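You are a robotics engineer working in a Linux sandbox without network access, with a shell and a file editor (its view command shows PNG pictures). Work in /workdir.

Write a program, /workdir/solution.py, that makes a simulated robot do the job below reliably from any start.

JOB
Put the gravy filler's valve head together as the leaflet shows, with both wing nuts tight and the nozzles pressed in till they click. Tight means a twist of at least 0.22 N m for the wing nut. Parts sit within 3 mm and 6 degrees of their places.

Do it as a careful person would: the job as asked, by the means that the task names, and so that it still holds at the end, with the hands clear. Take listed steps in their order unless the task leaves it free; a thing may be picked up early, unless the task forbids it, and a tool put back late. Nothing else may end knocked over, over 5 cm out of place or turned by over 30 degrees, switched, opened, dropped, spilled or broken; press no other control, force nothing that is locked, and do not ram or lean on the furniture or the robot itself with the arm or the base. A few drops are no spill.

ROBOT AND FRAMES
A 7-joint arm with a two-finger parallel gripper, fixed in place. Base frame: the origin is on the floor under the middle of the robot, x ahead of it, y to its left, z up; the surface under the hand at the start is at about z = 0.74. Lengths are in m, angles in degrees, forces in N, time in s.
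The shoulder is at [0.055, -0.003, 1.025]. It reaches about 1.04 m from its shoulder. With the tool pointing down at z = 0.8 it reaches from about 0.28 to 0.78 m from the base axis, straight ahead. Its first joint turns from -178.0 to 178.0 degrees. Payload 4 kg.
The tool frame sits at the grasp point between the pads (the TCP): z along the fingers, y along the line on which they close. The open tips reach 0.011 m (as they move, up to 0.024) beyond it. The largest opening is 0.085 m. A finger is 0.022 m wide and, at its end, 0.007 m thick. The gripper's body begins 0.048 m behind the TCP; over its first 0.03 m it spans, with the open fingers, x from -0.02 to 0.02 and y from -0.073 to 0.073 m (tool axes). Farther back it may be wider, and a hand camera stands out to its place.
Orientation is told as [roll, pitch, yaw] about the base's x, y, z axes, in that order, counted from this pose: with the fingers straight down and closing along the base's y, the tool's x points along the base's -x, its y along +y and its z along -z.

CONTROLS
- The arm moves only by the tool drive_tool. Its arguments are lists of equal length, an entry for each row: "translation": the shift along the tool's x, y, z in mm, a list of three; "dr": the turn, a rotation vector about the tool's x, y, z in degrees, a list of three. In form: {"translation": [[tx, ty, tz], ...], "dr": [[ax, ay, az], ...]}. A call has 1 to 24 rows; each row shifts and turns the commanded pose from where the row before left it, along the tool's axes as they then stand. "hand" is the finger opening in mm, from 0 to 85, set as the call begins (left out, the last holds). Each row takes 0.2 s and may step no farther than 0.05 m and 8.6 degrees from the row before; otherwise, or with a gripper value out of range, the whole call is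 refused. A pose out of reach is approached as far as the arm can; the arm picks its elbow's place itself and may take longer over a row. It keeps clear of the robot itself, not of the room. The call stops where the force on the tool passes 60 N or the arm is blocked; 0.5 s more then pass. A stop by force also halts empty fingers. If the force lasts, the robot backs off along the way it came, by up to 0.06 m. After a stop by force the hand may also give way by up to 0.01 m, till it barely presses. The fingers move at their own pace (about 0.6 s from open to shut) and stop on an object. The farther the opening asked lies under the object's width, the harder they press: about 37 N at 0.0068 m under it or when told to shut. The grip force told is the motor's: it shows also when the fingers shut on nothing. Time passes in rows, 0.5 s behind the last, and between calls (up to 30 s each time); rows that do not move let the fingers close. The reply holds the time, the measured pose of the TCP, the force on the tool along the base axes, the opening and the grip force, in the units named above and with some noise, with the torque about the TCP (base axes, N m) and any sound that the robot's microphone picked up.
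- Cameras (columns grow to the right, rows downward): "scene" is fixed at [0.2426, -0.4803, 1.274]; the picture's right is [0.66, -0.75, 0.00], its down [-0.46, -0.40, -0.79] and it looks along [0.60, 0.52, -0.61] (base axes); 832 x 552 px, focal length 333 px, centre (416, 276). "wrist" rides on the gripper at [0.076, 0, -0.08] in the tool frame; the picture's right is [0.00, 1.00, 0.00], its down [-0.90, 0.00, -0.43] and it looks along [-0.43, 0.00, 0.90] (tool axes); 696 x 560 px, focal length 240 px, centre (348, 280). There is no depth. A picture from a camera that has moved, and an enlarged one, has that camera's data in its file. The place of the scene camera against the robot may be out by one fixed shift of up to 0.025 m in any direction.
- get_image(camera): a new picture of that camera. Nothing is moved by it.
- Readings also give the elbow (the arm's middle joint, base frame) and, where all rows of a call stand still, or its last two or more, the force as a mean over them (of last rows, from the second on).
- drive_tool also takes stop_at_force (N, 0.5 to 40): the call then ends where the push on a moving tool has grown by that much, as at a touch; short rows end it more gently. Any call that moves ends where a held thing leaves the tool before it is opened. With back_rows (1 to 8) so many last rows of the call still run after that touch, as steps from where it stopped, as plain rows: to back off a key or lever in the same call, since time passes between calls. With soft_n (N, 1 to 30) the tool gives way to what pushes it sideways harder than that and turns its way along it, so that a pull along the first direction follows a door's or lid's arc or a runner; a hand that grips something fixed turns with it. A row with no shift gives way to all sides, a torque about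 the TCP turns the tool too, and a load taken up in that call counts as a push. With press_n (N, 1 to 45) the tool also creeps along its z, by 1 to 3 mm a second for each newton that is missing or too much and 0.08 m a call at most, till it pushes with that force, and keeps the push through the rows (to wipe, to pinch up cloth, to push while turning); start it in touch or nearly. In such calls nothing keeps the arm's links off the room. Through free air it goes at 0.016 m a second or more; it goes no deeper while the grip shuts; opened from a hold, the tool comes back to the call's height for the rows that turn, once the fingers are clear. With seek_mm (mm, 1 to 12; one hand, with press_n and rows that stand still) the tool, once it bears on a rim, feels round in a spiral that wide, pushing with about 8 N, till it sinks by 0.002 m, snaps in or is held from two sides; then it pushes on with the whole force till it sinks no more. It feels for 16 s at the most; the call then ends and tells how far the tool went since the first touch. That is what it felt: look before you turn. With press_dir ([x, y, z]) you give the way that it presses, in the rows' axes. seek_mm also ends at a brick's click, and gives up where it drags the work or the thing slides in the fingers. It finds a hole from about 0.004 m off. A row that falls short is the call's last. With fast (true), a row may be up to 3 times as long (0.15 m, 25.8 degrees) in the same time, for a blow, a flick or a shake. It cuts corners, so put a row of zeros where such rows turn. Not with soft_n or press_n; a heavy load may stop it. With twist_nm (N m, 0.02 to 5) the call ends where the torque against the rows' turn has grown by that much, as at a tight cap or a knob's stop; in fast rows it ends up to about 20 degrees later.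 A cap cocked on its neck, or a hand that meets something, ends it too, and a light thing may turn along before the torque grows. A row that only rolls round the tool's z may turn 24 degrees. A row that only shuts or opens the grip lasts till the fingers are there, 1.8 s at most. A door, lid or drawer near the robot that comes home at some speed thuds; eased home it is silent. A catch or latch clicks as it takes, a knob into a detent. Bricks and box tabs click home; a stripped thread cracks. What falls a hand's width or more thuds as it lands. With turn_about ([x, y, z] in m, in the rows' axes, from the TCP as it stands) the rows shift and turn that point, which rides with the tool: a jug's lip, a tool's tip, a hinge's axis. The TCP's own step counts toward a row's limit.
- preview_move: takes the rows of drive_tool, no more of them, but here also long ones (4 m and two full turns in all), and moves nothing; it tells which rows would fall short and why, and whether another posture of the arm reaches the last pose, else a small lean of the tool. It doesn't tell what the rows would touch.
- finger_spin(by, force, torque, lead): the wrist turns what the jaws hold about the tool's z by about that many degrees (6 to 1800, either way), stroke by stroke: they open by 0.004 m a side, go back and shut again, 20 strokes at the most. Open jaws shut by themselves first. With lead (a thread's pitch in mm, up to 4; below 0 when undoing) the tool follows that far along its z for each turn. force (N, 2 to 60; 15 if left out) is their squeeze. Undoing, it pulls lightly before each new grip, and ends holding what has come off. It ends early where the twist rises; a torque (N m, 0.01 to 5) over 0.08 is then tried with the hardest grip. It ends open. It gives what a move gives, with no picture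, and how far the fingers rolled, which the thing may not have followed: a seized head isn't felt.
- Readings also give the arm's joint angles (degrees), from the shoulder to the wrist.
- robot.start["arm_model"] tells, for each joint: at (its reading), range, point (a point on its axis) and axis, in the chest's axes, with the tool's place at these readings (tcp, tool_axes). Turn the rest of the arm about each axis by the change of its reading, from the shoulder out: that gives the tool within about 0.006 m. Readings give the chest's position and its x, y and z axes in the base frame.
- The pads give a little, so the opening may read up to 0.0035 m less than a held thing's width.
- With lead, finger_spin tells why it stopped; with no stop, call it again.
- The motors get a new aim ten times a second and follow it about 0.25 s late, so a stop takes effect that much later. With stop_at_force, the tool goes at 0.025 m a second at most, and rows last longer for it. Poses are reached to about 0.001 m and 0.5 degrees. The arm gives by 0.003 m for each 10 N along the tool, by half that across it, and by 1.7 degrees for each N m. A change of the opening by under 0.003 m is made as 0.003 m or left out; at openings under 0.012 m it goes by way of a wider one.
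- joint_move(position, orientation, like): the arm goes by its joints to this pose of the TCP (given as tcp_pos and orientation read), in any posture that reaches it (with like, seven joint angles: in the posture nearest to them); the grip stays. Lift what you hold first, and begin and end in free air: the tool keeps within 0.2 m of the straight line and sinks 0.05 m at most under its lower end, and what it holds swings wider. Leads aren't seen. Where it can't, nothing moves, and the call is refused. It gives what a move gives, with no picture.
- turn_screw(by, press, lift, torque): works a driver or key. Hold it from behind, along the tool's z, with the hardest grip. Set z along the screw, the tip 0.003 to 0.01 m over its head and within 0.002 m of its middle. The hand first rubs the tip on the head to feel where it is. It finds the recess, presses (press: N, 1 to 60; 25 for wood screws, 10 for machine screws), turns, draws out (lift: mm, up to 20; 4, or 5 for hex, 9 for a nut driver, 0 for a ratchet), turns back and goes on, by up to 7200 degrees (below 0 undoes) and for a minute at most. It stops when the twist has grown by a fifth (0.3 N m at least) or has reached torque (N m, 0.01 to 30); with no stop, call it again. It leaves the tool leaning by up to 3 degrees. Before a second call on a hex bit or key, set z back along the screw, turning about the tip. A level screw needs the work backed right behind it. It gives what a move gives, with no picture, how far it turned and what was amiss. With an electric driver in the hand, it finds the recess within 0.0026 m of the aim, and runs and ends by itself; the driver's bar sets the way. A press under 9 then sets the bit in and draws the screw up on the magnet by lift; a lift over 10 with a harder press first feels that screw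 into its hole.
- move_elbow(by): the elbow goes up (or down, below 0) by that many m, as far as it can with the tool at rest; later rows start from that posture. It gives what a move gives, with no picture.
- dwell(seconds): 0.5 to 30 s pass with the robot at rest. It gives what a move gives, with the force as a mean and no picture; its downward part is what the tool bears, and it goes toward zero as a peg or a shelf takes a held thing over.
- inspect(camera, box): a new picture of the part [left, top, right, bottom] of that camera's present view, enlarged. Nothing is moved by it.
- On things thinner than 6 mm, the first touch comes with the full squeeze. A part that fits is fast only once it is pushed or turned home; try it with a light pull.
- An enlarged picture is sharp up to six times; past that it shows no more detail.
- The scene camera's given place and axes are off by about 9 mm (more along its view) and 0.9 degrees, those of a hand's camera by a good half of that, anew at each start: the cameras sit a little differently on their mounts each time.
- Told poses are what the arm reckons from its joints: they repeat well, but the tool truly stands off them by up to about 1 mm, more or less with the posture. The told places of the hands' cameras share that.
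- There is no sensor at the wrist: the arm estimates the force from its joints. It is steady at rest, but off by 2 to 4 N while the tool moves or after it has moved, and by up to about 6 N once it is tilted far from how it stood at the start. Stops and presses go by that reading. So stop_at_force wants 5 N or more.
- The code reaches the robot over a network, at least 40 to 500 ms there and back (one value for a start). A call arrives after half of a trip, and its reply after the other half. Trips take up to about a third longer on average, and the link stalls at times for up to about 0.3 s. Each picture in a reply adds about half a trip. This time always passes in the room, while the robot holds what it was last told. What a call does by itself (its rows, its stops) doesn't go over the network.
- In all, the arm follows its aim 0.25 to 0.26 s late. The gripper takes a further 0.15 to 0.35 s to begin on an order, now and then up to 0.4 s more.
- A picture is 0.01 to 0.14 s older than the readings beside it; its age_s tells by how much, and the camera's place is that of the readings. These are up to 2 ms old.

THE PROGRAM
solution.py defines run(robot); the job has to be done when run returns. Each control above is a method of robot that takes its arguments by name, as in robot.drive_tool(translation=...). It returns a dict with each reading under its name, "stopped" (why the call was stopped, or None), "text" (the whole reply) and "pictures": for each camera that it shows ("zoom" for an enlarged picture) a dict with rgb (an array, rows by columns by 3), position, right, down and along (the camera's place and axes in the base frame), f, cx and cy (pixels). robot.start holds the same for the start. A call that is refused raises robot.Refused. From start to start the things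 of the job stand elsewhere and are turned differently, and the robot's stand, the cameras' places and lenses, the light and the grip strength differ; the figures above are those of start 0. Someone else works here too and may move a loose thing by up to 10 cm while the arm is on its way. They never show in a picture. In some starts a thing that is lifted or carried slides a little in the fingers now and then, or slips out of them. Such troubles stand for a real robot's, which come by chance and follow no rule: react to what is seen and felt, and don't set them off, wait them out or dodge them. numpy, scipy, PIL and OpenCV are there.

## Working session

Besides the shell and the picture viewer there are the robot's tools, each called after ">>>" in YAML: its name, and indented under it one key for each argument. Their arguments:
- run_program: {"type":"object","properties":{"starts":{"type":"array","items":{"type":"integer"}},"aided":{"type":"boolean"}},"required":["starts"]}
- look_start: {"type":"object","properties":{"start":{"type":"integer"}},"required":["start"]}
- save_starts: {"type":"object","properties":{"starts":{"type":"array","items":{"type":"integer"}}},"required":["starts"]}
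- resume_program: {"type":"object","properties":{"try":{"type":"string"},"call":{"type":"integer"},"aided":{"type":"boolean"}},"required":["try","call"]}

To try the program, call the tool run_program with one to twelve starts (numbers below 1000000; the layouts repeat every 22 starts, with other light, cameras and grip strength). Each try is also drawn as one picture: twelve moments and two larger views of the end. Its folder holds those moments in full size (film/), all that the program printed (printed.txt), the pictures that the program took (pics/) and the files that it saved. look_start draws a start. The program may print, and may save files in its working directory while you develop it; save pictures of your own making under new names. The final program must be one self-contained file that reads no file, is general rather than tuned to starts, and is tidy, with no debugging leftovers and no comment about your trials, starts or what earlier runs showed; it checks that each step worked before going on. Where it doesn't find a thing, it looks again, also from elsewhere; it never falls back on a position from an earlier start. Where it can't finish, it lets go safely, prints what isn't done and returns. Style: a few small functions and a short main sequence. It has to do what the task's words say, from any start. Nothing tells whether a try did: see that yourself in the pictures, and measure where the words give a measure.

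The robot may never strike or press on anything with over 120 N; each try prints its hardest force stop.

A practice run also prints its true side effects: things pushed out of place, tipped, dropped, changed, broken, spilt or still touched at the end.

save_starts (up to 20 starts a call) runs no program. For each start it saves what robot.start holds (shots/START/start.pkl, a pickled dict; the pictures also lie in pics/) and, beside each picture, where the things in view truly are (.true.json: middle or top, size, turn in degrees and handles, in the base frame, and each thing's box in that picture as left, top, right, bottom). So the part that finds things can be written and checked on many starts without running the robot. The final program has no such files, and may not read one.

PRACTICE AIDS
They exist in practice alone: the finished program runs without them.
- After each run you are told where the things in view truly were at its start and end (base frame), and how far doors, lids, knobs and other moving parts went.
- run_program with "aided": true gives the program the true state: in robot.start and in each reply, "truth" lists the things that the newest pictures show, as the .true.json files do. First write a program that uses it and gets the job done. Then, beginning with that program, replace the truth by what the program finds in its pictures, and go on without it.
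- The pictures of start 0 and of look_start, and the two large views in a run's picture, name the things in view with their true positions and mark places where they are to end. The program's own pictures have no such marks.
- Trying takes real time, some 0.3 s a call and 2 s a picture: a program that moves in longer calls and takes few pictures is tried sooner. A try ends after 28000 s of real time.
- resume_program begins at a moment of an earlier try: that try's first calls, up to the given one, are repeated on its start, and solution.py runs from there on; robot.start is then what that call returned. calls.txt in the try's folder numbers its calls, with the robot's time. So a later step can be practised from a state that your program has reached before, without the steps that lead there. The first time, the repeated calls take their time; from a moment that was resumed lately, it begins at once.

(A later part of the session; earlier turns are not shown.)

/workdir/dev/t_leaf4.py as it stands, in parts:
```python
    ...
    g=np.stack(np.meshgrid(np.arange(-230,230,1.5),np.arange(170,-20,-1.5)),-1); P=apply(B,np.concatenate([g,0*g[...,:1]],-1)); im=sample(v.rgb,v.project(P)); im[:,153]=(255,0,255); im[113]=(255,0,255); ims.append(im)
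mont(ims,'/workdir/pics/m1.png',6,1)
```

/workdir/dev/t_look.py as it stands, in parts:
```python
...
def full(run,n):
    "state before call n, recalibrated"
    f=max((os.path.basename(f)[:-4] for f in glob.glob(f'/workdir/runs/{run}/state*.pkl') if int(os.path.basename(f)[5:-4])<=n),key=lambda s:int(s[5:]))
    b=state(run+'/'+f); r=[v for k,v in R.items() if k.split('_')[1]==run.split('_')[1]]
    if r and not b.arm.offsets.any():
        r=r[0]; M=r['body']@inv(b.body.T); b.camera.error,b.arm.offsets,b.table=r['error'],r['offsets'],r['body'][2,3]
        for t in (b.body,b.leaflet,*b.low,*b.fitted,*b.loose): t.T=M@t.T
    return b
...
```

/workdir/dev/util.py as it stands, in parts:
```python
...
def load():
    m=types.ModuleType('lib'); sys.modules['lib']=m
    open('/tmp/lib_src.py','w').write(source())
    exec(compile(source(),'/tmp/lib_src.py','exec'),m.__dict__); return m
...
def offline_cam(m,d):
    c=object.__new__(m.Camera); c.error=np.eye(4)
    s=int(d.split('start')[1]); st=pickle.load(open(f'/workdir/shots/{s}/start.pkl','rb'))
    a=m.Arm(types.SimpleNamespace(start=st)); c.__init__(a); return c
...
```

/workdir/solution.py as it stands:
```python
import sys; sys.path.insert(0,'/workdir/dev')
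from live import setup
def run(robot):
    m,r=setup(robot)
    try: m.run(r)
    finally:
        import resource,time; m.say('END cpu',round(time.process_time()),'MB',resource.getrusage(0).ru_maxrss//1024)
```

```bash
cd /workdir && cat src/10_geometry.py src/25_parts.py src/40_things.py src/60_body.py
```

```text
"""Put the gravy filler's valve head together.

The wrist camera finds the body and the loose parts by fitting the edges of their shapes. Each part is
taken, looked at in the hand, put in and seen in its place, in the leaflet's order; then the wing nuts
are turned tight and the nozzles pressed home. Lengths are in mm, angles in degrees; poses are 4x4
matrices in the base frame.
"""
import collections
import functools
import itertools
import operator
from dataclasses import dataclass, field

import cv2
import numpy as np
from scipy import fft, ndimage
from scipy.optimize import least_squares
from scipy.spatial.transform import Rotation

X, Y, Z = np.eye(3)


# ---------------------------------------------------------------- geometry

def unit(v):
    return v / np.maximum(np.linalg.norm(v, axis=-1, keepdims=True), 1e-9)


def turn(axis, degrees):
    """Rotation matrix about an axis; an array of angles gives a stack of them."""
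    K, t = np.cross(np.eye(3), axis), np.radians(degrees)[..., None, None]
    return np.eye(3) + np.sin(t) * K + (1 - np.cos(t)) * (K @ K)


def pose(R=np.eye(3), p=(0, 0, 0)):
    """4x4 pose from a rotation and a position; stacks of either give a stack."""
    R, p = np.asarray(R, float), np.asarray(p, float)
    T = np.zeros(np.broadcast_shapes(R.shape[:-2], p.shape[:-1]) + (4, 4))
    T[..., :3, :3], T[..., :3, 3], T[..., 3, 3] = R, p, 1
    return T


def apply(T, points):
    points = np.asarray(points, float)
    return points @ np.swapaxes(T[..., :3, :3], -1, -2) + (T[..., None, :3, 3] if T.ndim > 2 else T[:3, 3])


def shifted(T, by):
    return pose(p=by) @ T


def raised(T, by):
    return shifted(T, by * Z)


def angle(a, b):
    return np.degrees(np.arccos(np.clip(np.sum(unit(a) * unit(b), -1), -1, 1)))


def heading(v):
    return np.degrees(np.arctan2(v[..., 1], v[..., 0]))


def polar(radius, degrees, z=0.0):
    return turn(Z, degrees) @ (radius * X) + z * Z


def gap(a, b):
    """Distance between the origins of two poses."""
    return np.linalg.norm(a[..., :3, 3] - b[..., :3, 3], axis=-1)


def apart(A, B):
    """How far two poses differ: mm, with a degree counted as one."""
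    return gap(A, B) + np.degrees(np.linalg.norm(A[..., :3, :3] - B[..., :3, :3], axis=(-1, -2))) / 2 ** 0.5


def blend(A, B, share):
    """The pose, or poses, this share of the way from A to B."""
    rotation = np.multiply.outer(share, Rotation.from_matrix(A[:3, :3].T @ B[:3, :3]).as_rotvec())
    return pose(A[:3, :3] @ Rotation.from_rotvec(rotation).as_matrix(),
                A[:3, 3] + np.multiply.outer(share, B[:3, 3] - A[:3, 3]))


def between(A, B, stride=45.0, swing=8.0):
    """Poses on the straight way from A to B, in steps of at most `stride` mm and `swing` degrees."""
    degrees = np.degrees(Rotation.from_matrix(A[:3, :3].T @ B[:3, :3]).magnitude())
    n = int(np.ceil(max(gap(A, B) / stride, degrees / swing, 1)))
    return list(blend(A, B, np.arange(1, n + 1) / n))


inv = np.linalg.inv
first = operator.itemgetter(0)


# ---------------------------------------------------------------- the valve head

POCKETS, STUDS = (-56.0, 0.0, 56.0), (-106.0, 106.0)   # along the body
WING = [(9, -9.7), (18.7, -4.5), (21, 7.5), (20.3, 10.7), (17.3, 12.3), (14, 12), (11.8, 10), (8.3, 2)]

BODY = Shape([Block((-122, 122), (-32, 32), (4, 40)), *(Lathe([(4, 40), (4, 112.4), (3, 113.4)], x=x) for x in STUDS)],
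             [Lathe([(15.35, 30), (15.35, 38.8), (16.8, 40)], x=x) for x in POCKETS],
             [ring(7.26, 30.2, x) for x in POCKETS])
SEAT = Shape([Lathe(mirrored([(15, 10.2), (14.4, 11)]), mirrored([(5.3, 9.7), (6.5, 11)]))])
POPPET = Shape([Lathe(mirrored([(12, 4.1), (11, 5), (5, 5), (5, 17), (3, 19)]))])
SPRING = Shape([Lathe(mirrored([(8.6, 12.4)]), mirrored([(6.4, 12.4)]))])
TUBE = Shape([Lathe(mirrored([(20, 24.5)]), mirrored([(15.7, 23.3), (16.9, 24.5)]))], clear=0.4)
COVER = Shape([Block((-122, 122), (-24, 24), (-6, 6))],
              [Lathe(mirrored([(r, 5), (r + 1, 6)]), x=x) for r, xs in ((8, POCKETS), (4.6, STUDS)) for x in xs])
NUT = Shape([Lathe([(9.5, -12.5), (9, 1.5)], [(5.4, -12.5), (4.2, -11.3), (4.2, 0.7), (5, 1.5)]),
             Slab(WING, 2.4), Slab([(-x, z) for x, z in reversed(WING)], 2.4)])
NOZZLE = Shape([Lathe([(6.6, -22), (8, -20.5), (8, -12), (12.5, -12), (12.5, 2), (11.4, 3), (5.75, 22)],
                      [(4, -22), (4, 22)])])

# What else stands on the bench. The body's flange, feet and port only count as obstacles.
MOUNTING = Shape([Block((-122, 122), (-40, 40), (0, 4)), Block((-12, 12), (32, 47), (0, 33)),
                  Block((-17, 17), (47, 50), (0, 38)),
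                  *(Block((122 * i, 145 * i), (15 * j, 38 * j), (0, 6)) for i in (-1, 1) for j in (-1, 1))])
BOARDS = [Shape([Block((-110, 110), (-115, 115), (0, 18))], [Lathe([(r, 0), (r, 18)], x=x) for x in (-68, 0, 68)])
          for r in (6, 9)]
REST = Shape([Block((-85, -73), (-30, 30), (0, 12)), Block((73, 85), (-30, 30), (0, 12)),
              Block((-73, 73), (-7.5, 7.5), (0, 4))])
LEAFLET = Shape([Block((-210, 210), (0, 300), (-3, 0))],   # with its grid and its drawing from above
                marks=[*(along_edge((a, y, 0), (b, y, 0)) for a, b, y in ((-200, 200, 95), (15, 186, 17), (15, 186, 67))),
                       *(along_edge((x, y, 0), (x, 180, 0)) for x, y in ((-100, 95), (0, 8), (100, 95))),
                       *polygon([(23, 27, 0), (178, 27, 0), (178, 58, 0), (23, 58, 0)])])
LEAFLET_ROOM = Shape([Block((-218, 218), (-3, 305), (2, 4))])


# ---------------------------------------------------------------- telling the parts apart

PLAIN, YELLOW, RED, BLUE, GAUDY = range(5)


@dataclass(eq=False)
class Kind:
    """A kind of part. Tilts are about its x, in degrees; `entry` is how far it slides into its place."""
    name: str
    shape: Shape
    hue: int
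    waists: list
    entry: float
    rests: tuple = (0,)
    leans: tuple = ()
    round: bool = True
    reversible: bool = True
    texture: tuple = (0, 1)
    vague: float = 3.0   # how far the pictures may be out about its tilt
    parks: tuple = ((0, 0), (90, 1))   # the tilts at which it may be set down to be taken anew, and the cost of each

    @functools.cache
    def postures(self, tilt):
        """Its poses at this tilt on a level top at the origin, turned every way."""
        T = pose(turn(X, tilt))
        T = raised(T, -apply(T, self.shape.points)[:, 2].min())
        if tilt % 180 == 0:
            return T[None] if self.round else spun(T, 15, 180)
        return spun(T, 15, 180 if tilt == 90 and self.reversible else 360)

    def alike(self, T):
        """The poses that are as good as T, by the part's symmetry."""
        if self.round and angle(T[:3, 2], Z) % 179 > 1:
            level = unit(np.cross(Z, T[:3, 2]))
            T = pose(np.column_stack([np.cross(level, T[:3, 2]), level, T[:3, 2]]), T[:3, 3])
        spins = spun(np.eye(4), 15 if self.round else 180)
        return T @ (np.concatenate([spins, spins @ pose(turn(Y, 180))]) if self.reversible else spins)


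@dataclass(eq=False)
class Thing:
    shape: Shape
    T: np.ndarray
    kind: Kind = None
    score: float = 1.0
    fast: bool = False

    @property
    def p(self):
        return self.T[:3, 3]

    @property
    def cloud(self):
        return apply(self.T, self.shape.cloud)


@dataclass
class Waist:
    """Where the pads may close: along y of the axes R, on a line along their z. A rough one only serves to shift a part."""
    width: float
    length: float
    middle: tuple = (0, 0, 0)
    weakness: float = 0.0
    R: np.ndarray = field(default_factory=lambda: np.eye(3))
    rough: bool = False


def ends(width, length, middle=(0, 0, 0)):
    return Waist(width, length, middle, 1.5, turn(X, 90), True)


SEATS = Kind("valve seat", SEAT, YELLOW, [Waist(30, 20), ends(22, 18)], 10, (0, 45, 90), (22, 68))
POPPETS = Kind("poppet", POPPET, PLAIN, [Waist(24, 8), Waist(10, 11, (0, 0, 11.5), 0.4), Waist(10, 11, (0, 0, -11.5), 0.4),
                                         ends(38, 6)], 14, (0, 62, 90), (30,), texture=(0, 0.45))
SPRINGS = Kind("spring", SPRING, PLAIN, [Waist(17.4, 24), ends(25, 14)], 14, (0, 90), (30, 60), texture=(0.75, 1), vague=8)
TUBES = Kind("sight tube", TUBE, PLAIN, [Waist(40, 48), ends(49, 36)], 12, (0, 90), (22, 45, 68), texture=(0, 0.2))
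COVERS = Kind("cover", COVER, BLUE, [Waist(width, length, (x, 0, 0), abs(x) / 30 + abs(roll) / 7, turn(X, roll), roll != 0)
                                     for width, length, roll in ((48, 12, 0), (49.4, 7, 14), (49.4, 7, -14))
                                     for x in (0, -20, 20, -40, 40)], 25, round=False, reversible=False, vague=1.5)
NUTS = Kind("wing nut", NUT, PLAIN, [Waist(42.3, 8, (0, 0, 7), R=turn(Z, 90)), Waist(18.7, 13, (0, 0, -5.5)),
                                     Waist(10.3, 7, (15.4, 0, 6.8), 0.5, turn(Y, 17) @ turn(Z, 90), True),
                                     ends(14, 18, (0, 0, -5.5))],
            5, (0, 68, 90), (35, 115), round=False, reversible=False, vague=9, parks=((0, 0), (22, 0.5), (90, 5)))
NOZZLES = Kind("nozzle", NOZZLE, RED, [Waist(25, 14, (0, 0, -5)), Waist(16, 7.5, (0, 0, -16.7), 1), ends(44, 10)], 6.5,
               (0, 90), (30, 65, 110, 180), reversible=False)
SMALL_PARTS = SEATS, POPPETS, SPRINGS, TUBES, NUTS, NOZZLES


def hues(log):
    """The colour class of each pixel."""
    warm, green = log[..., 0] - log[..., 1], log[..., 1] - log[..., 2]
    return np.select([(warm > 0.5) & (green < 0.3), (warm < 0.35) & (green > 0.42), green < -0.35, warm > 0.35],
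                     [RED, YELLOW, BLUE, GAUDY], PLAIN)


class Relief:
    """The heights of the table and of these things over a 1 mm grid, with the things widened by `margin`."""

    def __init__(self, table, things, margin=1):
        points = np.concatenate([thing.cloud for thing in things])
        self.table = table
        self.corner = points[:, :2].min(0) - 85
        self.map = np.full(np.int32(points[:, :2].max(0) + 85 - self.corner), table, np.float32)
        np.maximum.at(self.map, self.cells(points), np.float32(points[:, 2]))
        self.map = cv2.dilate(cv2.morphologyEx(self.map, cv2.MORPH_CLOSE, None),
                              cv2.getStructuringElement(cv2.MORPH_ELLIPSE, (2 * margin + 1,) * 2))

    def cells(self, P):
        return tuple(np.clip(P[..., i] - self.corner[i] + 0.5, 0, self.map.shape[i] - 1).astype(np.int32) for i in (0, 1))

    def height(self, P):
        return self.map[self.cells(P)]

    def levels(self, point, reach):
        """Which of the usual tops (table, boards, body, valves, cover in its place) lie near a point."""
        near = point + reach * np.array(list(itertools.product((-1, 0, 1), (-1, 0, 1), (0,))))
        tops = self.table + np.array([0, 18, 40, 57, 101])
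        return tops[(np.abs(self.height(near)[:, None] - tops) < 9).any(0)]

    def headroom(self, P):
        """How far the lowest of each set of points lies above the relief."""
        return (P[..., 2] - self.height(P)).min(-1)


def silhouette(view, shape, T, grow=0.0):
    """A mask of the pixels that a shape's solids cover."""
    mask = np.zeros(view.free.shape, np.uint8)
    for solid in shape.solids:
        hull = cv2.convexHull(np.int32(view.project(apply(T, np.concatenate([p for p, _ in solid.edges]))).round()))
        cv2.fillConvexPoly(mask, hull, 1)
        cv2.polylines(mask, [hull], True, 1, 1 + round(2 * grow * view.scale(T[:3, 3])))
    return mask > 0


def hide(views, things, grow=1.0):
    """Take what these things cover out of the views."""
    for view, thing in itertools.product(views, things):
        view.free[silhouette(view, thing.shape, thing.T, grow)] = 0


def hide_edges(views, things):
    """Take the edges of these things out of the views; each thing covers those listed before it."""
    for view in views:
        edges = np.zeros(view.free.shape, np.uint8)
        for thing in things:
            if not thing.shape.clear:
                edges[silhouette(view, thing.shape, thing.T)] = 0
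            P, D, shows = (a[0] for a in thing.shape.outline(thing.T[None], view.eye))
            dashes = view.project(np.stack([P - SPACING / 2 * D, P + SPACING / 2 * D], 1)[shows > 0.03])
            cv2.polylines(edges, np.int32(dashes.round()), False, 1, round(2.2 * view.scale(thing.p)))
        view.free[edges > 0] = 0


def likeness(views, kind, T):
    """How well the views show such a part at this pose, by its edges, its colour and its texture."""
    scores = []
    for view in views:
        inner = view.project(apply(T, 0.85 * kind.shape.cloud[::7]))
        colour = np.mean(hues(sample(view.log, inner)) == kind.hue)
        gx, gy, _ = view.gradient(1.0)
        busy = np.mean(np.hypot(sample(gx, inner), sample(gy, inner))[:, 1] * view.scale(T[:3, 3]) > 0.06)
        odd = abs(busy - np.clip(busy, *kind.texture))
        scores.append(agreement(view, kind.shape, T, 0.75) * min(1, colour / 0.6) * max(0, 1 - odd / 0.4))
    return float(np.mean(scores)) * (1 + kind.shape.clear)


def guesses(view, ground, spot, leaning):
    """Likely parts within 40 mm of a spot, on any of the tops that are there."""
    for level in ground.levels(spot, 44):
        edges = EdgeMap(view, np.r_[spot[:2], level + 15], 90, 1.25)
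        colours = np.bincount(hues(edges.flat[64:-64:2, 64:-64:2]).ravel(), minlength=5)
        if np.sum(np.abs(edges.field[32:-32, 32:-32]) > 0.3) < 40:
            continue
        for kind in (kind for kind in SMALL_PARTS if colours[kind.hue] > 80):
            for tilt in kind.rests + kind.leans * leaning:
                poses = shifted(kind.postures(tilt), np.r_[spot[:2], level])
                for score, T in edges.search(kind.shape, poses, 40, 3):
                    if score > 0.13 and level in ground.levels(T[:3, 3], 8):
                        yield Thing(kind.shape, T, kind, score)


def best_first(things):
    return sorted(things, key=lambda thing: -thing.score)


def distinct(rough):
    """The guesses worth a closer fit: the best few of each kind at each place."""
    kept = []
    for guess in best_first(rough):
        rivals = [other for other in kept if gap(guess.T, other.T) < 22]
        like = [other for other in rivals if other.kind is guess.kind]
        if (len(like) < 5 and all(apart(guess.T, other.T) > 6 for other in like)
                and all(guess.score > 0.7 * other.score for other in like)
                and all(guess.score > 0.4 * other.score for other in rivals)):
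            kept.append(guess)
    return kept


def polished(views, kind, T):
    """The best of the fits that begin at T and at T rocked about each of its axes."""
    starts = [T, *(T @ pose(turn(axis, degrees)) for axis in (X, Y, Z) for degrees in (-15, 15))]
    return max((refine(views, kind.shape, start) for start in starts), key=lambda T: likeness(views, kind, T))


def settled(views, ground, part):
    """The part's pose, set upright or flat and down on its top where the views allow it."""
    T, tilt = part.T, angle(part.T[:3, 2], Z)
    off = tilt - 90 * round(tilt / 90)
    if abs(off) < part.kind.vague:
        T = pose(turn(unit(np.cross(T[:3, 2], Z)), off) @ T[:3, :3], T[:3, 3])
    drop = min(apply(T, part.shape.points)[:, 2].min() - ground.levels(part.p, 15), key=abs, default=0)
    return refine(views, part.shape, raised(T, -drop * (abs(drop) < 3.2)), (0.9, 0.6, 0.6), SLIDING)


def scan(views, ground, spots, expected):
    """The parts that the views show around these spots, or as expected. With one view, they are taken to rest as usual."""
    stereo = len(views) > 1
    firm = FREE if stereo else RESTING
    found = [part for view in views
             for part in distinct(guess for spot in spots for guess in guesses(view, ground, spot, stereo))]
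    found += [Thing(part.shape, part.T, part.kind) for part in expected if stereo]
    for part in found:
        part.T = refine(views, part.shape, part.T, firm=firm)
        usual = min(abs(angle(part.T[:3, 2], Z) - tilt) for tilt in (*part.kind.rests, 180)) < 9
        part.score = likeness(views, part.kind, part.T) * (1 if usual else 0.85)
    parts, taken = [], np.zeros(views[0].free.shape, bool)
    for part in best_first(part for part in found if part.score > 0.2):
        covers = silhouette(views[0], part.shape, part.T)
        sunk = np.mean(part.cloud[:, 2] < ground.height(part.cloud) - 3)
        if sunk < 0.25 and np.sum(covers & taken) < 0.35 * covers.sum():
            taken |= covers
            if stereo and not part.kind.round:
                part.T = polished(views, part.kind, part.T)
            part.T = settled(views, ground, part)
            parts.append(part)
    return parts


# ---------------------------------------------------------------- finding the body

# For each picture of the body: the hand's yaw and tilt, the distance, and how far aside it is seen.
ROUND_TRIP = [(0, 15, 330, 0), (-10, 10, 320, -0.7), (-60, 35, 280, -0.3), (-130, -10, 290, 0.4),
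              (0, -20, 230, 0), (130, -10, 290, -0.4), (60, 35, 280, 0.3), (10, 10, 320, 0.7)]


class Trouble(Exception):
    """The job can't go on."""


def overview(camera, azimuth):
    """The pose and the point for a wide picture of the bench in this direction."""
    point = polar(680, azimuth, TABLE)
    return camera.over(point, 520, azimuth, 22, Z - 0.05 * X), point


def matches(view, shape, poses, reach, cell, count=1):
    return EdgeMap(view, poses[0, :3, 3], reach + 1.5 * shape.radius, cell).search(shape, poses, reach, count)


def find_body(camera):
    """A first pose for the valve body, from wide pictures to all sides if need be."""
    arm, ahead = camera.arm, heading(camera.arm.T[:3, 3])
    arm.jump(overview(camera, ahead)[0])
    for azimuth in np.clip(ahead + np.array([0, 45, -45, -90, 90]), -160, 160):
        T, point = overview(camera, azimuth)
        arm.travel(T, hand=85)
        view = camera.shoot(point, 1)
        score, T = max((matches(view, BODY, spun(pose(p=polar(r, azimuth + aside, TABLE)), 3, 180), 120, 2.5)[0]
                        for r in (500, 680) for aside in range(-54, 55, 18)), key=first)
        if score > 0.42:
            return refine([view], BODY, T, (6, 4, 3, 2, 2), LEVEL)
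    raise Trouble("the valve body is not to be seen")


def fit_body(view, guesses, *reaches):
    """The best fit of the body in one view, from these guesses: its agreement and its pose as the camera has it."""
    fits = [refine([view], BODY, T, reaches, (0.01, 0.01, 0.01, 1e3, 1e3, 5)) for T in guesses]
    return max(((agreement(view, BODY, T), inv(view.camera) @ T) for T in fits), key=first)


def calibrate(camera, body):
    """Picture the body from all round, to learn both its pose and the camera's; gives the pose."""
    views, fits, point = [], [], body[:3, 3] + 40 * Z
    for yaw, tilt, distance, aside in ROUND_TRIP:
        camera.arm.travel(camera.over(point, distance, heading(point) + yaw, tilt, Z - 0.2 * X + aside * Y))
        views.append(camera.shoot(point, distance / 125))
        guesses = [matches(views[-1], BODY, raised(body, up)[None], 35, 1.5)[0][1] for up in range(-18, 19, 6)]
        fits.append(fit_body(views[-1], guesses, 4, 3, 2, 2, 1.3, 0.9, 0.6))
    for reach in (3, 1.5, 1):
        good = [(view, T) for view, (score, T) in zip(views, fits) if score > 0.45]
        if len(good) < 5:
            raise Trouble("the pictures of the valve body don't agree")
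        body = camera.calibrate(good, body)
        for view in views:
            camera.correct(view)
        fits = [fit_body(view, [body], reach, reach, 0.9, 0.6) for view in views]
    return body if body[:3, 1] @ body[:3, 3] > 0 else body @ pose(turn(Z, 180))


def picture(camera, point, height, detail, aside=0.0):
    """A picture of a point from as nearly above as the arm gets, with `detail` pixels to the mm."""
    radius, azimuth = np.hypot(*point[:2]), heading(point)
    eye = polar(np.clip(radius, 450, 830 - height / 3), azimuth, TABLE + height) + aside * polar(1, azimuth + 90)
    T = hand_pose(azimuth, np.clip((radius - 480) / 14, 0, 30))
    camera.arm.travel(aloft(shifted(T, eye - apply(T, camera.mount[:3, 3]))), hand=85)
    return camera.shoot(point, detail / camera.whole.f * np.linalg.norm(eye - point))


def two_sides(camera, point, detail=3.0):
    """A pair of close pictures of a point."""
    return [picture(camera, point, 290, detail, aside) for aside in (-65, 65)]
```

View /workdir/runs/027_start94/film.png

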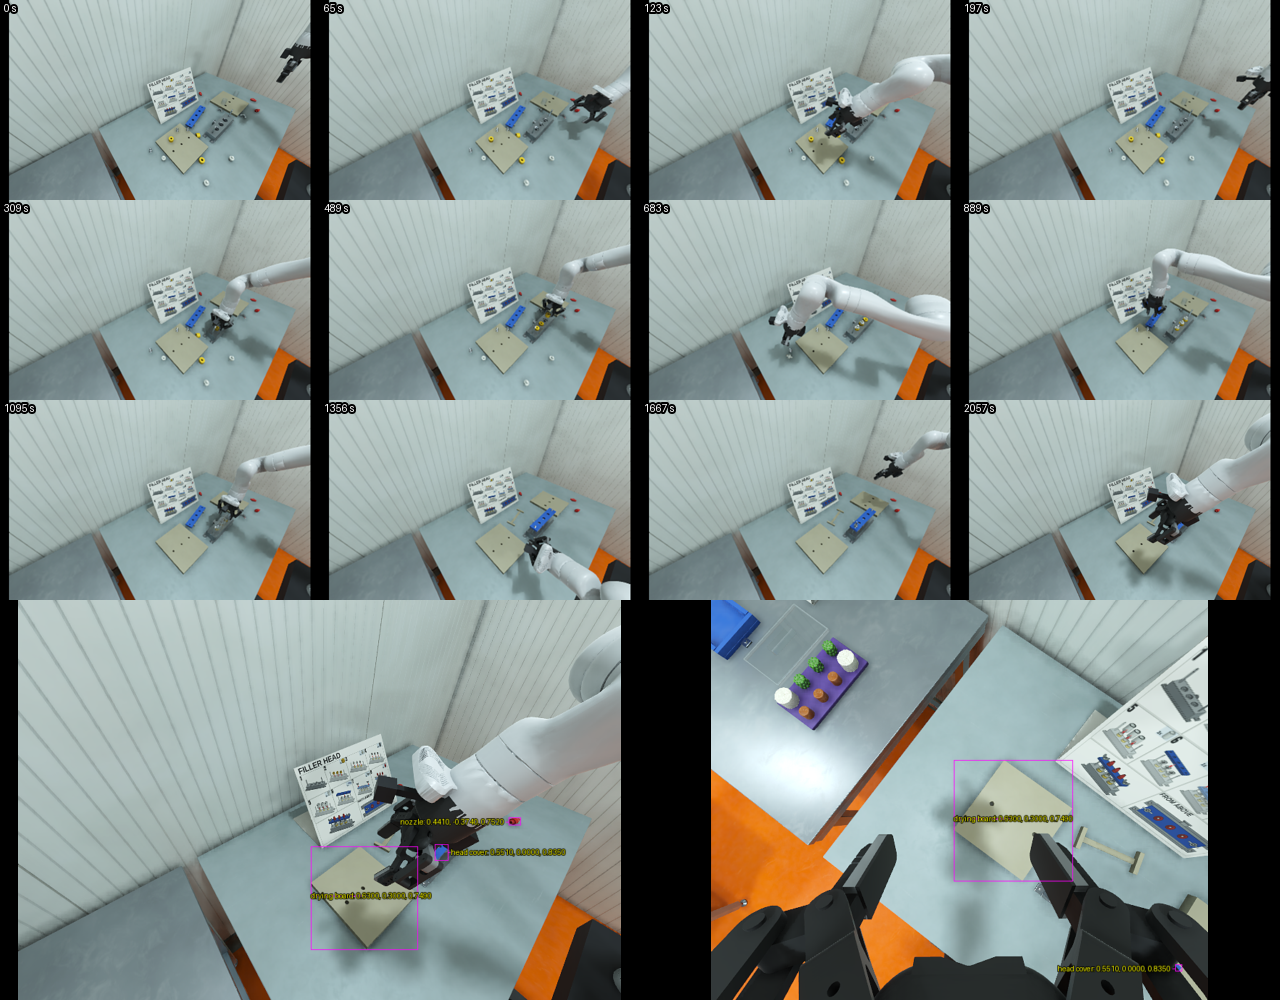

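```bash
cd /workdir && head -12 runs/027_start94/log.txt | cut -c1-260; sed -n 128,150p runs/027_start94/log.txt | cut -c1-260; cat dev/live.py | head -120
```

```text
c1  jump
c30 body [549.85, -0.06, 740.65] -89.96 [0.0, 0.01, -0.08, -0.0, 0.03, 0.01, 0.0] 11s
c114 bench 36s [1.0, 0.85, 0.89, 1.0, 0.72] [('val', 0.75), ('val', 0.68), ('val', 0.55), ('pop', 0.54), ('pop', 0.54), ('pop', 0.36), ('spr', 0.6), ('spr', 0.54), ('spr', 0.53), ('sig', 0.78), ('sig', 0.66), ('sig', 0.6), ('sig', 0.28), ('sig', 0.27), ('sig',
c123 FIND cover [714.0, 46.0, 759.0] t 1 s 0.76 true[0.2, -0.6, -0.7] t0 2s
c129 FIND valve seat [688.0, 332.0, 770.0] t 0 s 0.81 true[0.5, -0.2, -0.7] t0 1s
c129  plan w 30 tilts 0 0 open 42 42 cost 0.92 0.0 to [550.0, 56.0, 782.0] 0 0s
c137  take True agree 0.9 moved [0.06, -0.19, 0.0] w 30.0
c141    scores first 0.9 nominal 0.92 best 0.92
c141  hand True agree 0.92 d [0.1, 0.2, 0.1] pitch -0.1 true [-0.4, 1.1, 1.1]
c143  insert True [0.2, 0.1, 0.1] [0.9, -1.7, 3.9] 
c148  placed 1 val score 0.78 [-0.2, -0.9, -0.0] true[0.2, -0.9, -0.7] t0
c154 FIND valve seat [494.0, 285.0, 752.0] t 0 s 0.79 true[0.5, 0.0, -0.7] t0 2s
c578  placed 1 cov score 0.65 [0.9, 0.6, -0.3] true[1.1, 0.1, -0.7] t0
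c578  REVIEWED 13
c584 FIND wing nut [487.0, -232.0, 750.0] t 90 s 0.69 true[-0.2, -0.8, -1.2] t90 2s
c584  plan w 10.3 tilts 8 61 open 22.3 22.3 cost 1.9 4.13 to [400.0, 420.0, 756.0] 22 19s
c592  take True agree 0.6 moved [0.01, 0.01, -0.0] w 11.6
c600  set down True
c606 FIND wing nut [395.0, 419.0, 753.0] t 0 s 0.78 true[0.6, -0.3, -1.2] t0 1s
c606  plan w 18.7 tilts 0 0 open 30.7 30.7 cost 0.6 0.0 to [550.0, 106.0, 862.0] 0 0s
c614  take True agree 0.67 moved [0.03, -0.09, 0.01] w 18.8
c618    scores first 0.67 nominal 0.86 best 0.86
c618  hand True agree 0.86 d [0.2, 0.1, 0.1] pitch -0.8 true [0.8, 0.1, 1.3]
c620  insert True [0.4, 0.2, 0.2] [-1.0, -1.0, 3.2] 
c625  placed 1 win score 0.78 [0.0, -0.2, 0.1] true[0.2, 0.1, -0.7] t0
c634  sweep [-285, -190, 15]
c637  sweep [-285, -30, 15]
c640  sweep [-475, -190, 15]
c643  sweep [-475, -30, 15]
c646  sweep [-95, -190, 15]
c649  sweep [-95, -30, 15]
c652  sweep [-285, 130, 15]
c655  sweep [-475, 130, 15]
c658  sweep [-95, 130, 15]
c661  sweep [-285, 290, 15]
"dev harness: runs src with logging wrappers"
import sys,time,pickle,os; sys.path.insert(0,'/workdir/dev')
import numpy as np, cv2
from util import load,draw
from rec import Rec
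def setup(robot):
    m=load(); r=Rec(robot); r.truth={}; LOG=open('log.txt','w'); n=[0]
    def say(*a):
        LOG.write(f"c{r.n} "+' '.join(str(np.round(x,2).tolist() if isinstance(x,(np.ndarray,float,np.floating)) else x) for x in a)+'\n'); LOG.flush()
    m.say=say; m.rec=r
    def note(rep):
        for t in rep.get('truth') or []:
            c=1000*np.array(t['centre']); r.truth={k:v for k,v in r.truth.items() if k[0]!=t['name'] or np.linalg.norm(np.array(k[1])-c)>14}; r.truth[(t['name'],tuple(c))]=t
    oi=r.inspect
    def insp(**k):
        rep=oi(**k); note(rep); r.last_truth=rep.get('truth') or []; return rep
    r.inspect=insp
    def true(kind,p):
        L=[t for t in r.last_truth if kind.name in t['name']]
        if not L: return ''
        t=min(L,key=lambda t:np.linalg.norm(1000*np.array(t['centre'])-p)); return f"true{(1000*np.array(t['centre'])-p).round(1).tolist()} t{t['tilt']}"
    m.true=true
    def wrap(o,name,after):
        f=getattr(o,name)
        def g(*a,**k):
            t=time.process_time(); res=f(*a,**k); after(res,time.process_time()-t,*a); return res
        setattr(o,name,g)
    tilt=lambda T:int(round(float(m.angle(T[:3,2],m.Z)))); down=lambda T:180-tilt(T)
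    def snap(tag,view,items):
        n[0]+=1; cv2.imwrite(f'v{n[0]:03d}_{tag}.jpg',draw(view,items)[...,::-1])
    m.snap=snap; last={}
    wrap(m.Camera,'shoot',lambda v,t,*a:last.update(view=v))
    wrap(m,'agreement',lambda s,t,view,shape,T,*a:last.update(fit=(s,shape,T),all=last.get('all',[])[:3]+[s],best=max(last.get('best',(0,)),(s,shape,T),key=m.first)))
    wrap(m,'close_up',lambda v,t,*a:last.update(prev=last.get('cu'),single=last.get('fit',[0])[0],cu=v,best=(0,),all=[]))
    wrap(m.View,'keep_shared',lambda _,t,v,o:last.update(cu=v))
    wrap(m,'review',lambda _,t,b:say(' REVIEWED',len(b.fitted)))
    wrap(m,'calibrate',lambda T,t,*a:say('body',T[:3,3],m.heading(T[:3,0]),a[0].arm.offsets,f'{t:.0f}s'))
    wrap(m.Bench,'__init__',lambda _,t,b,*a:say('bench',f'{t:.0f}s',[round(x.score,2) for x in (b.leaflet,*b.low)],[(p.kind.name[:3],round(p.score,2)) for k in (*m.SMALL_PARTS,m.COVERS) for p in m.best_first(b.loose) if p.kind is k]))
    def found(p,t,b,k): say('FIND',k.name,p.p.round(),'t',tilt(p.T),'s',p.score,true(k,p.p),f'{t:.0f}s'); snap('find',last['view'],[(q.shape,q.T,(0,255,0) if q is p else (255,0,255)) for q in b.loose if m.spacing(q.p,p.p)<110]+[(q.shape,q.T,(0,255,255)) for q in b.low])
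    wrap(m.Bench,'find',found)
    def planned(x,t,*a): say(' plan',None) if x.grip is None else say(' plan w',x.grip.waist.width,'tilts',down(x.start.T@x.grip.G),down(x.end.T@x.grip.G),'open',x.start.opening,x.end.opening,'cost',x.start.cost,x.end.cost,'to',x.end.T[:3,3].round(),tilt(x.end.T),f'{t:.0f}s')
    wrap(m,'next_move',planned)
    def took(h,t,b,g,st):
        s,shape,T=last['fit']; say(' take',h is not None,'agree',s,'moved',T[:3,3]-st.T[:3,3],'w',b.arm.width); snap('take',last['cu'],[(shape,T)])
    wrap(m,'take',took)
    def inh(h,t,cam,k,h0):
        s,shape,T=last['best']; say('   scores first',last.get('single'),'nominal',last['all'][0],'best',s); pickle.dump((h0,k.name),open(f'hold{r.n}.pkl','wb')); seen=m.inv(last['cu'].tool)@T; v=m.Rotation.from_matrix(seen[:3,:3]@h0[:3,:3].T).as_rotvec(degrees=True)
        tr=[x for x in r.last_truth if k.name in x['name']]; e=min((m.apply(m.inv(last['cu'].tool),1000*np.array(x['centre']))-h0[:3,3] for x in tr),key=np.linalg.norm,default=np.zeros(0))
        say(' hand',h is not None,'agree',s,'d',(seen-h0)[:3,3].round(1),'pitch',round(v[1],1),'true',e.round(1)); snap('hand',last['cu'],[(shape,T)])
    wrap(m,'in_hand',inh)
    wrap(m,'insert',lambda ok,t,b,k,h,e:say(' insert',ok,((b.arm.T@h)[:3,3]-e.T[:3,3]).round(1),b.arm.reply['contact_force'],'SEEK' if 'feel' in b.arm.reply['text'] or 'first touch' in b.arm.reply['text'] else ''))
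    def pres(p,t,views,k,T):
        s,shape,S=last['fit']; say(' placed',len(views),k.name[:3],'score',p,(S-T)[:3,3].round(1),true(k,T[:3,3])); snap('placed',views[-1],[(shape,S)])
    wrap(m,'presence',pres)
    wrap(m,'set_down',lambda ok,t,b,h,e:say(' set down',ok))
    wrap(m,'drag_plan',lambda x,t,*a:say(' DRAG',None if x is None else (down(x[0]),x[1].round().tolist()),f'{t:.0f}s'))
    wrap(m.Arm,'travel',lambda st,t,a,*r_:say(' TRAVEL STOP',st,a.T[:3,3].round()) if st else None)
    wrap(m.Arm,'jump',lambda st,t,a,*r_:say(' jump'))
    wrap(m.Bench,'sweep',lambda st,t,b,tile,*r_:say(' sweep',tile) if len(b.fitted) or b.failures else None)
    def gauged(g,t,b,nut): say(' gauge',g,'at',(nut.p-b.table*m.Z).round(1),'yaw',round(m.heading(nut.T[:3,0])%180),true(m.NUTS,nut.p),true(m.COVERS,[p for p in b.fitted if p.kind is m.COVERS][0].p)); snap('gauge',last['view'],[(nut.shape,nut.T)])
    wrap(m,'gauge',gauged)
    wrap(m,'screw',lambda ok,t,a,nut,d,p:say(' screw',round(d),ok,'yaw',round(m.heading(nut.T[:3,0])%180)))
    wrap(m,'press',lambda ok,t,b,n:say(' press',n.fast,b.arm.clicks))
    def save(_,t,b,*a):
        pickle.dump(dict(error=b.camera.error,offsets=b.arm.offsets,mount=b.camera.mount,count=b.camera.count,body=b.body.T,leaflet=b.leaflet.T,low=[x.T for x in b.low],aim=b.arm.aim,failures=b.failures,
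            loose=[(p.kind.name,p.T,p.score) for p in b.loose],fitted=[(p.kind.name,p.T,p.score,p.fast) for p in b.fitted]),open(f'state{r.n+r.n0}.pkl','wb'))
    r.n0=0; of=m.Bench.find; m.Bench.find=lambda b,k:(save(0,0,b),of(b,k))[1]; wrap(m,'run_down',save); wrap(m.Bench,'__init__',save)
    return m,r
def restore(m,r,path):
    D=pickle.load(open(path,'rb')); arm=m.Arm(r); arm.aim=D['aim']; arm.offsets=D.get('offsets',np.zeros(7)); cam=object.__new__(m.Camera)
    st=pickle.load(open('/workdir/shots/0/start.pkl','rb')); import json,glob
    d=os.path.dirname(path); js=sorted(glob.glob(d+'/pics/000_wrist.json')); p=json.load(open(js[0])); p['rgb']=st['pictures']['wrist']['rgb']
    cam.arm=arm; cam.whole=m.View(p); cam.error,cam.mount,cam.count=D['error'],D['mount'],D['count']
    b=object.__new__(m.Bench); K={k.name:k for k in (*m.SMALL_PARTS,m.COVERS)}; Th=m.Thing
    b.camera,b.arm,b.body,b.table=cam,arm,Th(m.BODY,D['body']),D['body'][2,3]; b.leaflet=Th(m.LEAFLET_ROOM,D['leaflet'])
    b.low=[Th(s,T) for s,T in zip((*m.BOARDS,m.MOUNTING,m.REST),D['low'])]; b.last_seen,b.failures={},D['failures']
    b.loose,b.fitted=([Th(K[n].shape,T,K[n],*s) for n,T,*s in D[k]] for k in ('loose','fitted'))
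    return b
```

```bash
cd /workdir && ls shots | head -30; ls runs/027_start94/pics | head -5; cat > dev/t_table.py <<'E'
import pickle,numpy as np,cv2,sys,json,glob
out=[]
for s in sys.argv[1:]:
    st=pickle.load(open(f'shots/{s}/start.pkl','rb')); p=st['pictures']['scene']
    xs=np.arange(1.25,-0.05,-0.004); ys=np.arange(0.8,-0.8,-0.004)
    P=np.stack(np.meshgrid(xs,ys,indexing='ij'),-1); P=np.concatenate([P,np.full(P.shape[:2]+(1,),0.74)],-1)-np.array(p['position'])
    z=P@np.array(p['along']); u=p['cx']+p['f']*(P@np.array(p['right']))/z; v=p['cy']+p['f']*(P@np.array(p['down']))/z
    im=cv2.remap(np.uint8(p['rgb']),np.float32(u),np.float32(v),cv2.INTER_LINEAR)
    for x in (0.2,0.3,0.4,0.6,0.8,1.0): cv2.line(im,(0,int((1.25-x)/0.004)),(400,int((1.25-x)/0.004)),(255,0,0) if x==0.3 else (255,255,0),1)
    for y in (-0.6,-0.4,0,0.4,0.6): cv2.line(im,(int((0.8-y)/0.004),0),(int((0.8-y)/0.004),400),(255,255,0),1)
    cv2.putText(im,s,(5,20),0,0.7,(255,0,255),2); out.append(im)
rows=[np.hstack(out[i:i+4]) for i in range(0,len(out),4)]
cv2.imwrite('pics/m1.png',np.vstack(rows)[...,::-1])
E
python3 dev/t_table.py 0 1 2 3 4 5 6 7 8 9 10 11
```

```text
0
1
10
11
12
13
14
15
16
17
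18
19
2
20
21
22
23
24
25
3
4
5
6
7
8
9
000_scene.json
000_scene.png
000_wrist.json
000_wrist.png
005_zoom.json
```

View /workdir/pics/m1.png

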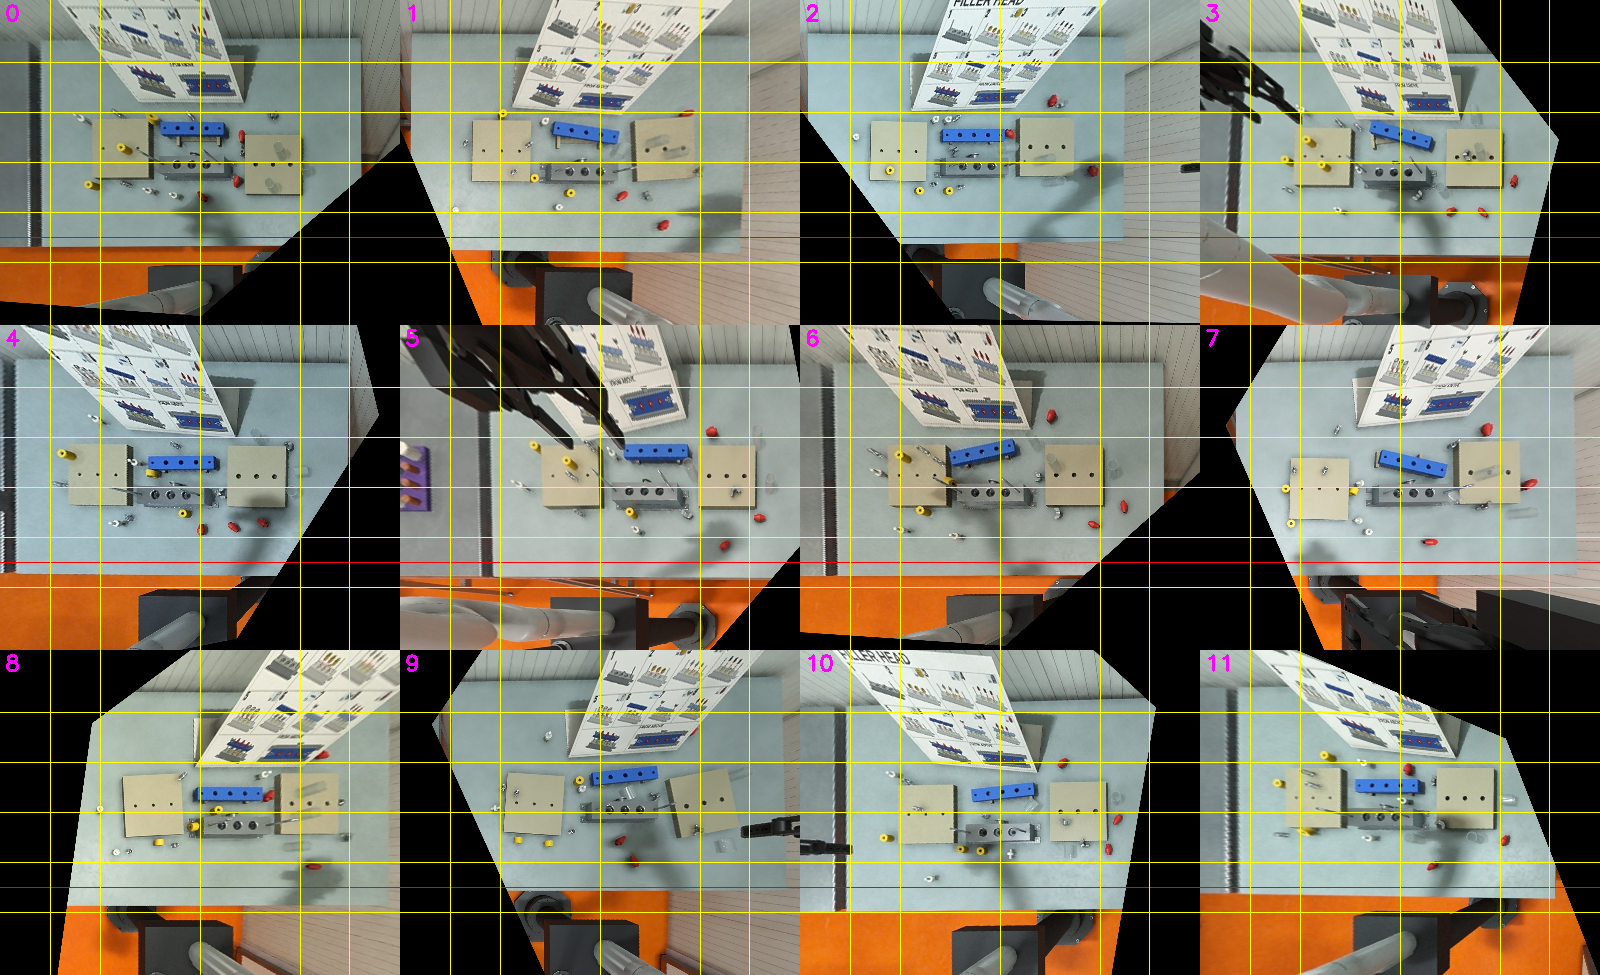

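```bash
cd /workdir && cat src/*.py > solution.py && python3 -c "import solution; print('ok')" && python3 -m pyflakes solution.py 2>/dev/null; grep -n "open(\|pickle\|truth\|/workdir" solution.py; wc solution.py; cp solution.py dev/final_028.py
```

```text
ok
 1725 10768 81493 solution.py
```

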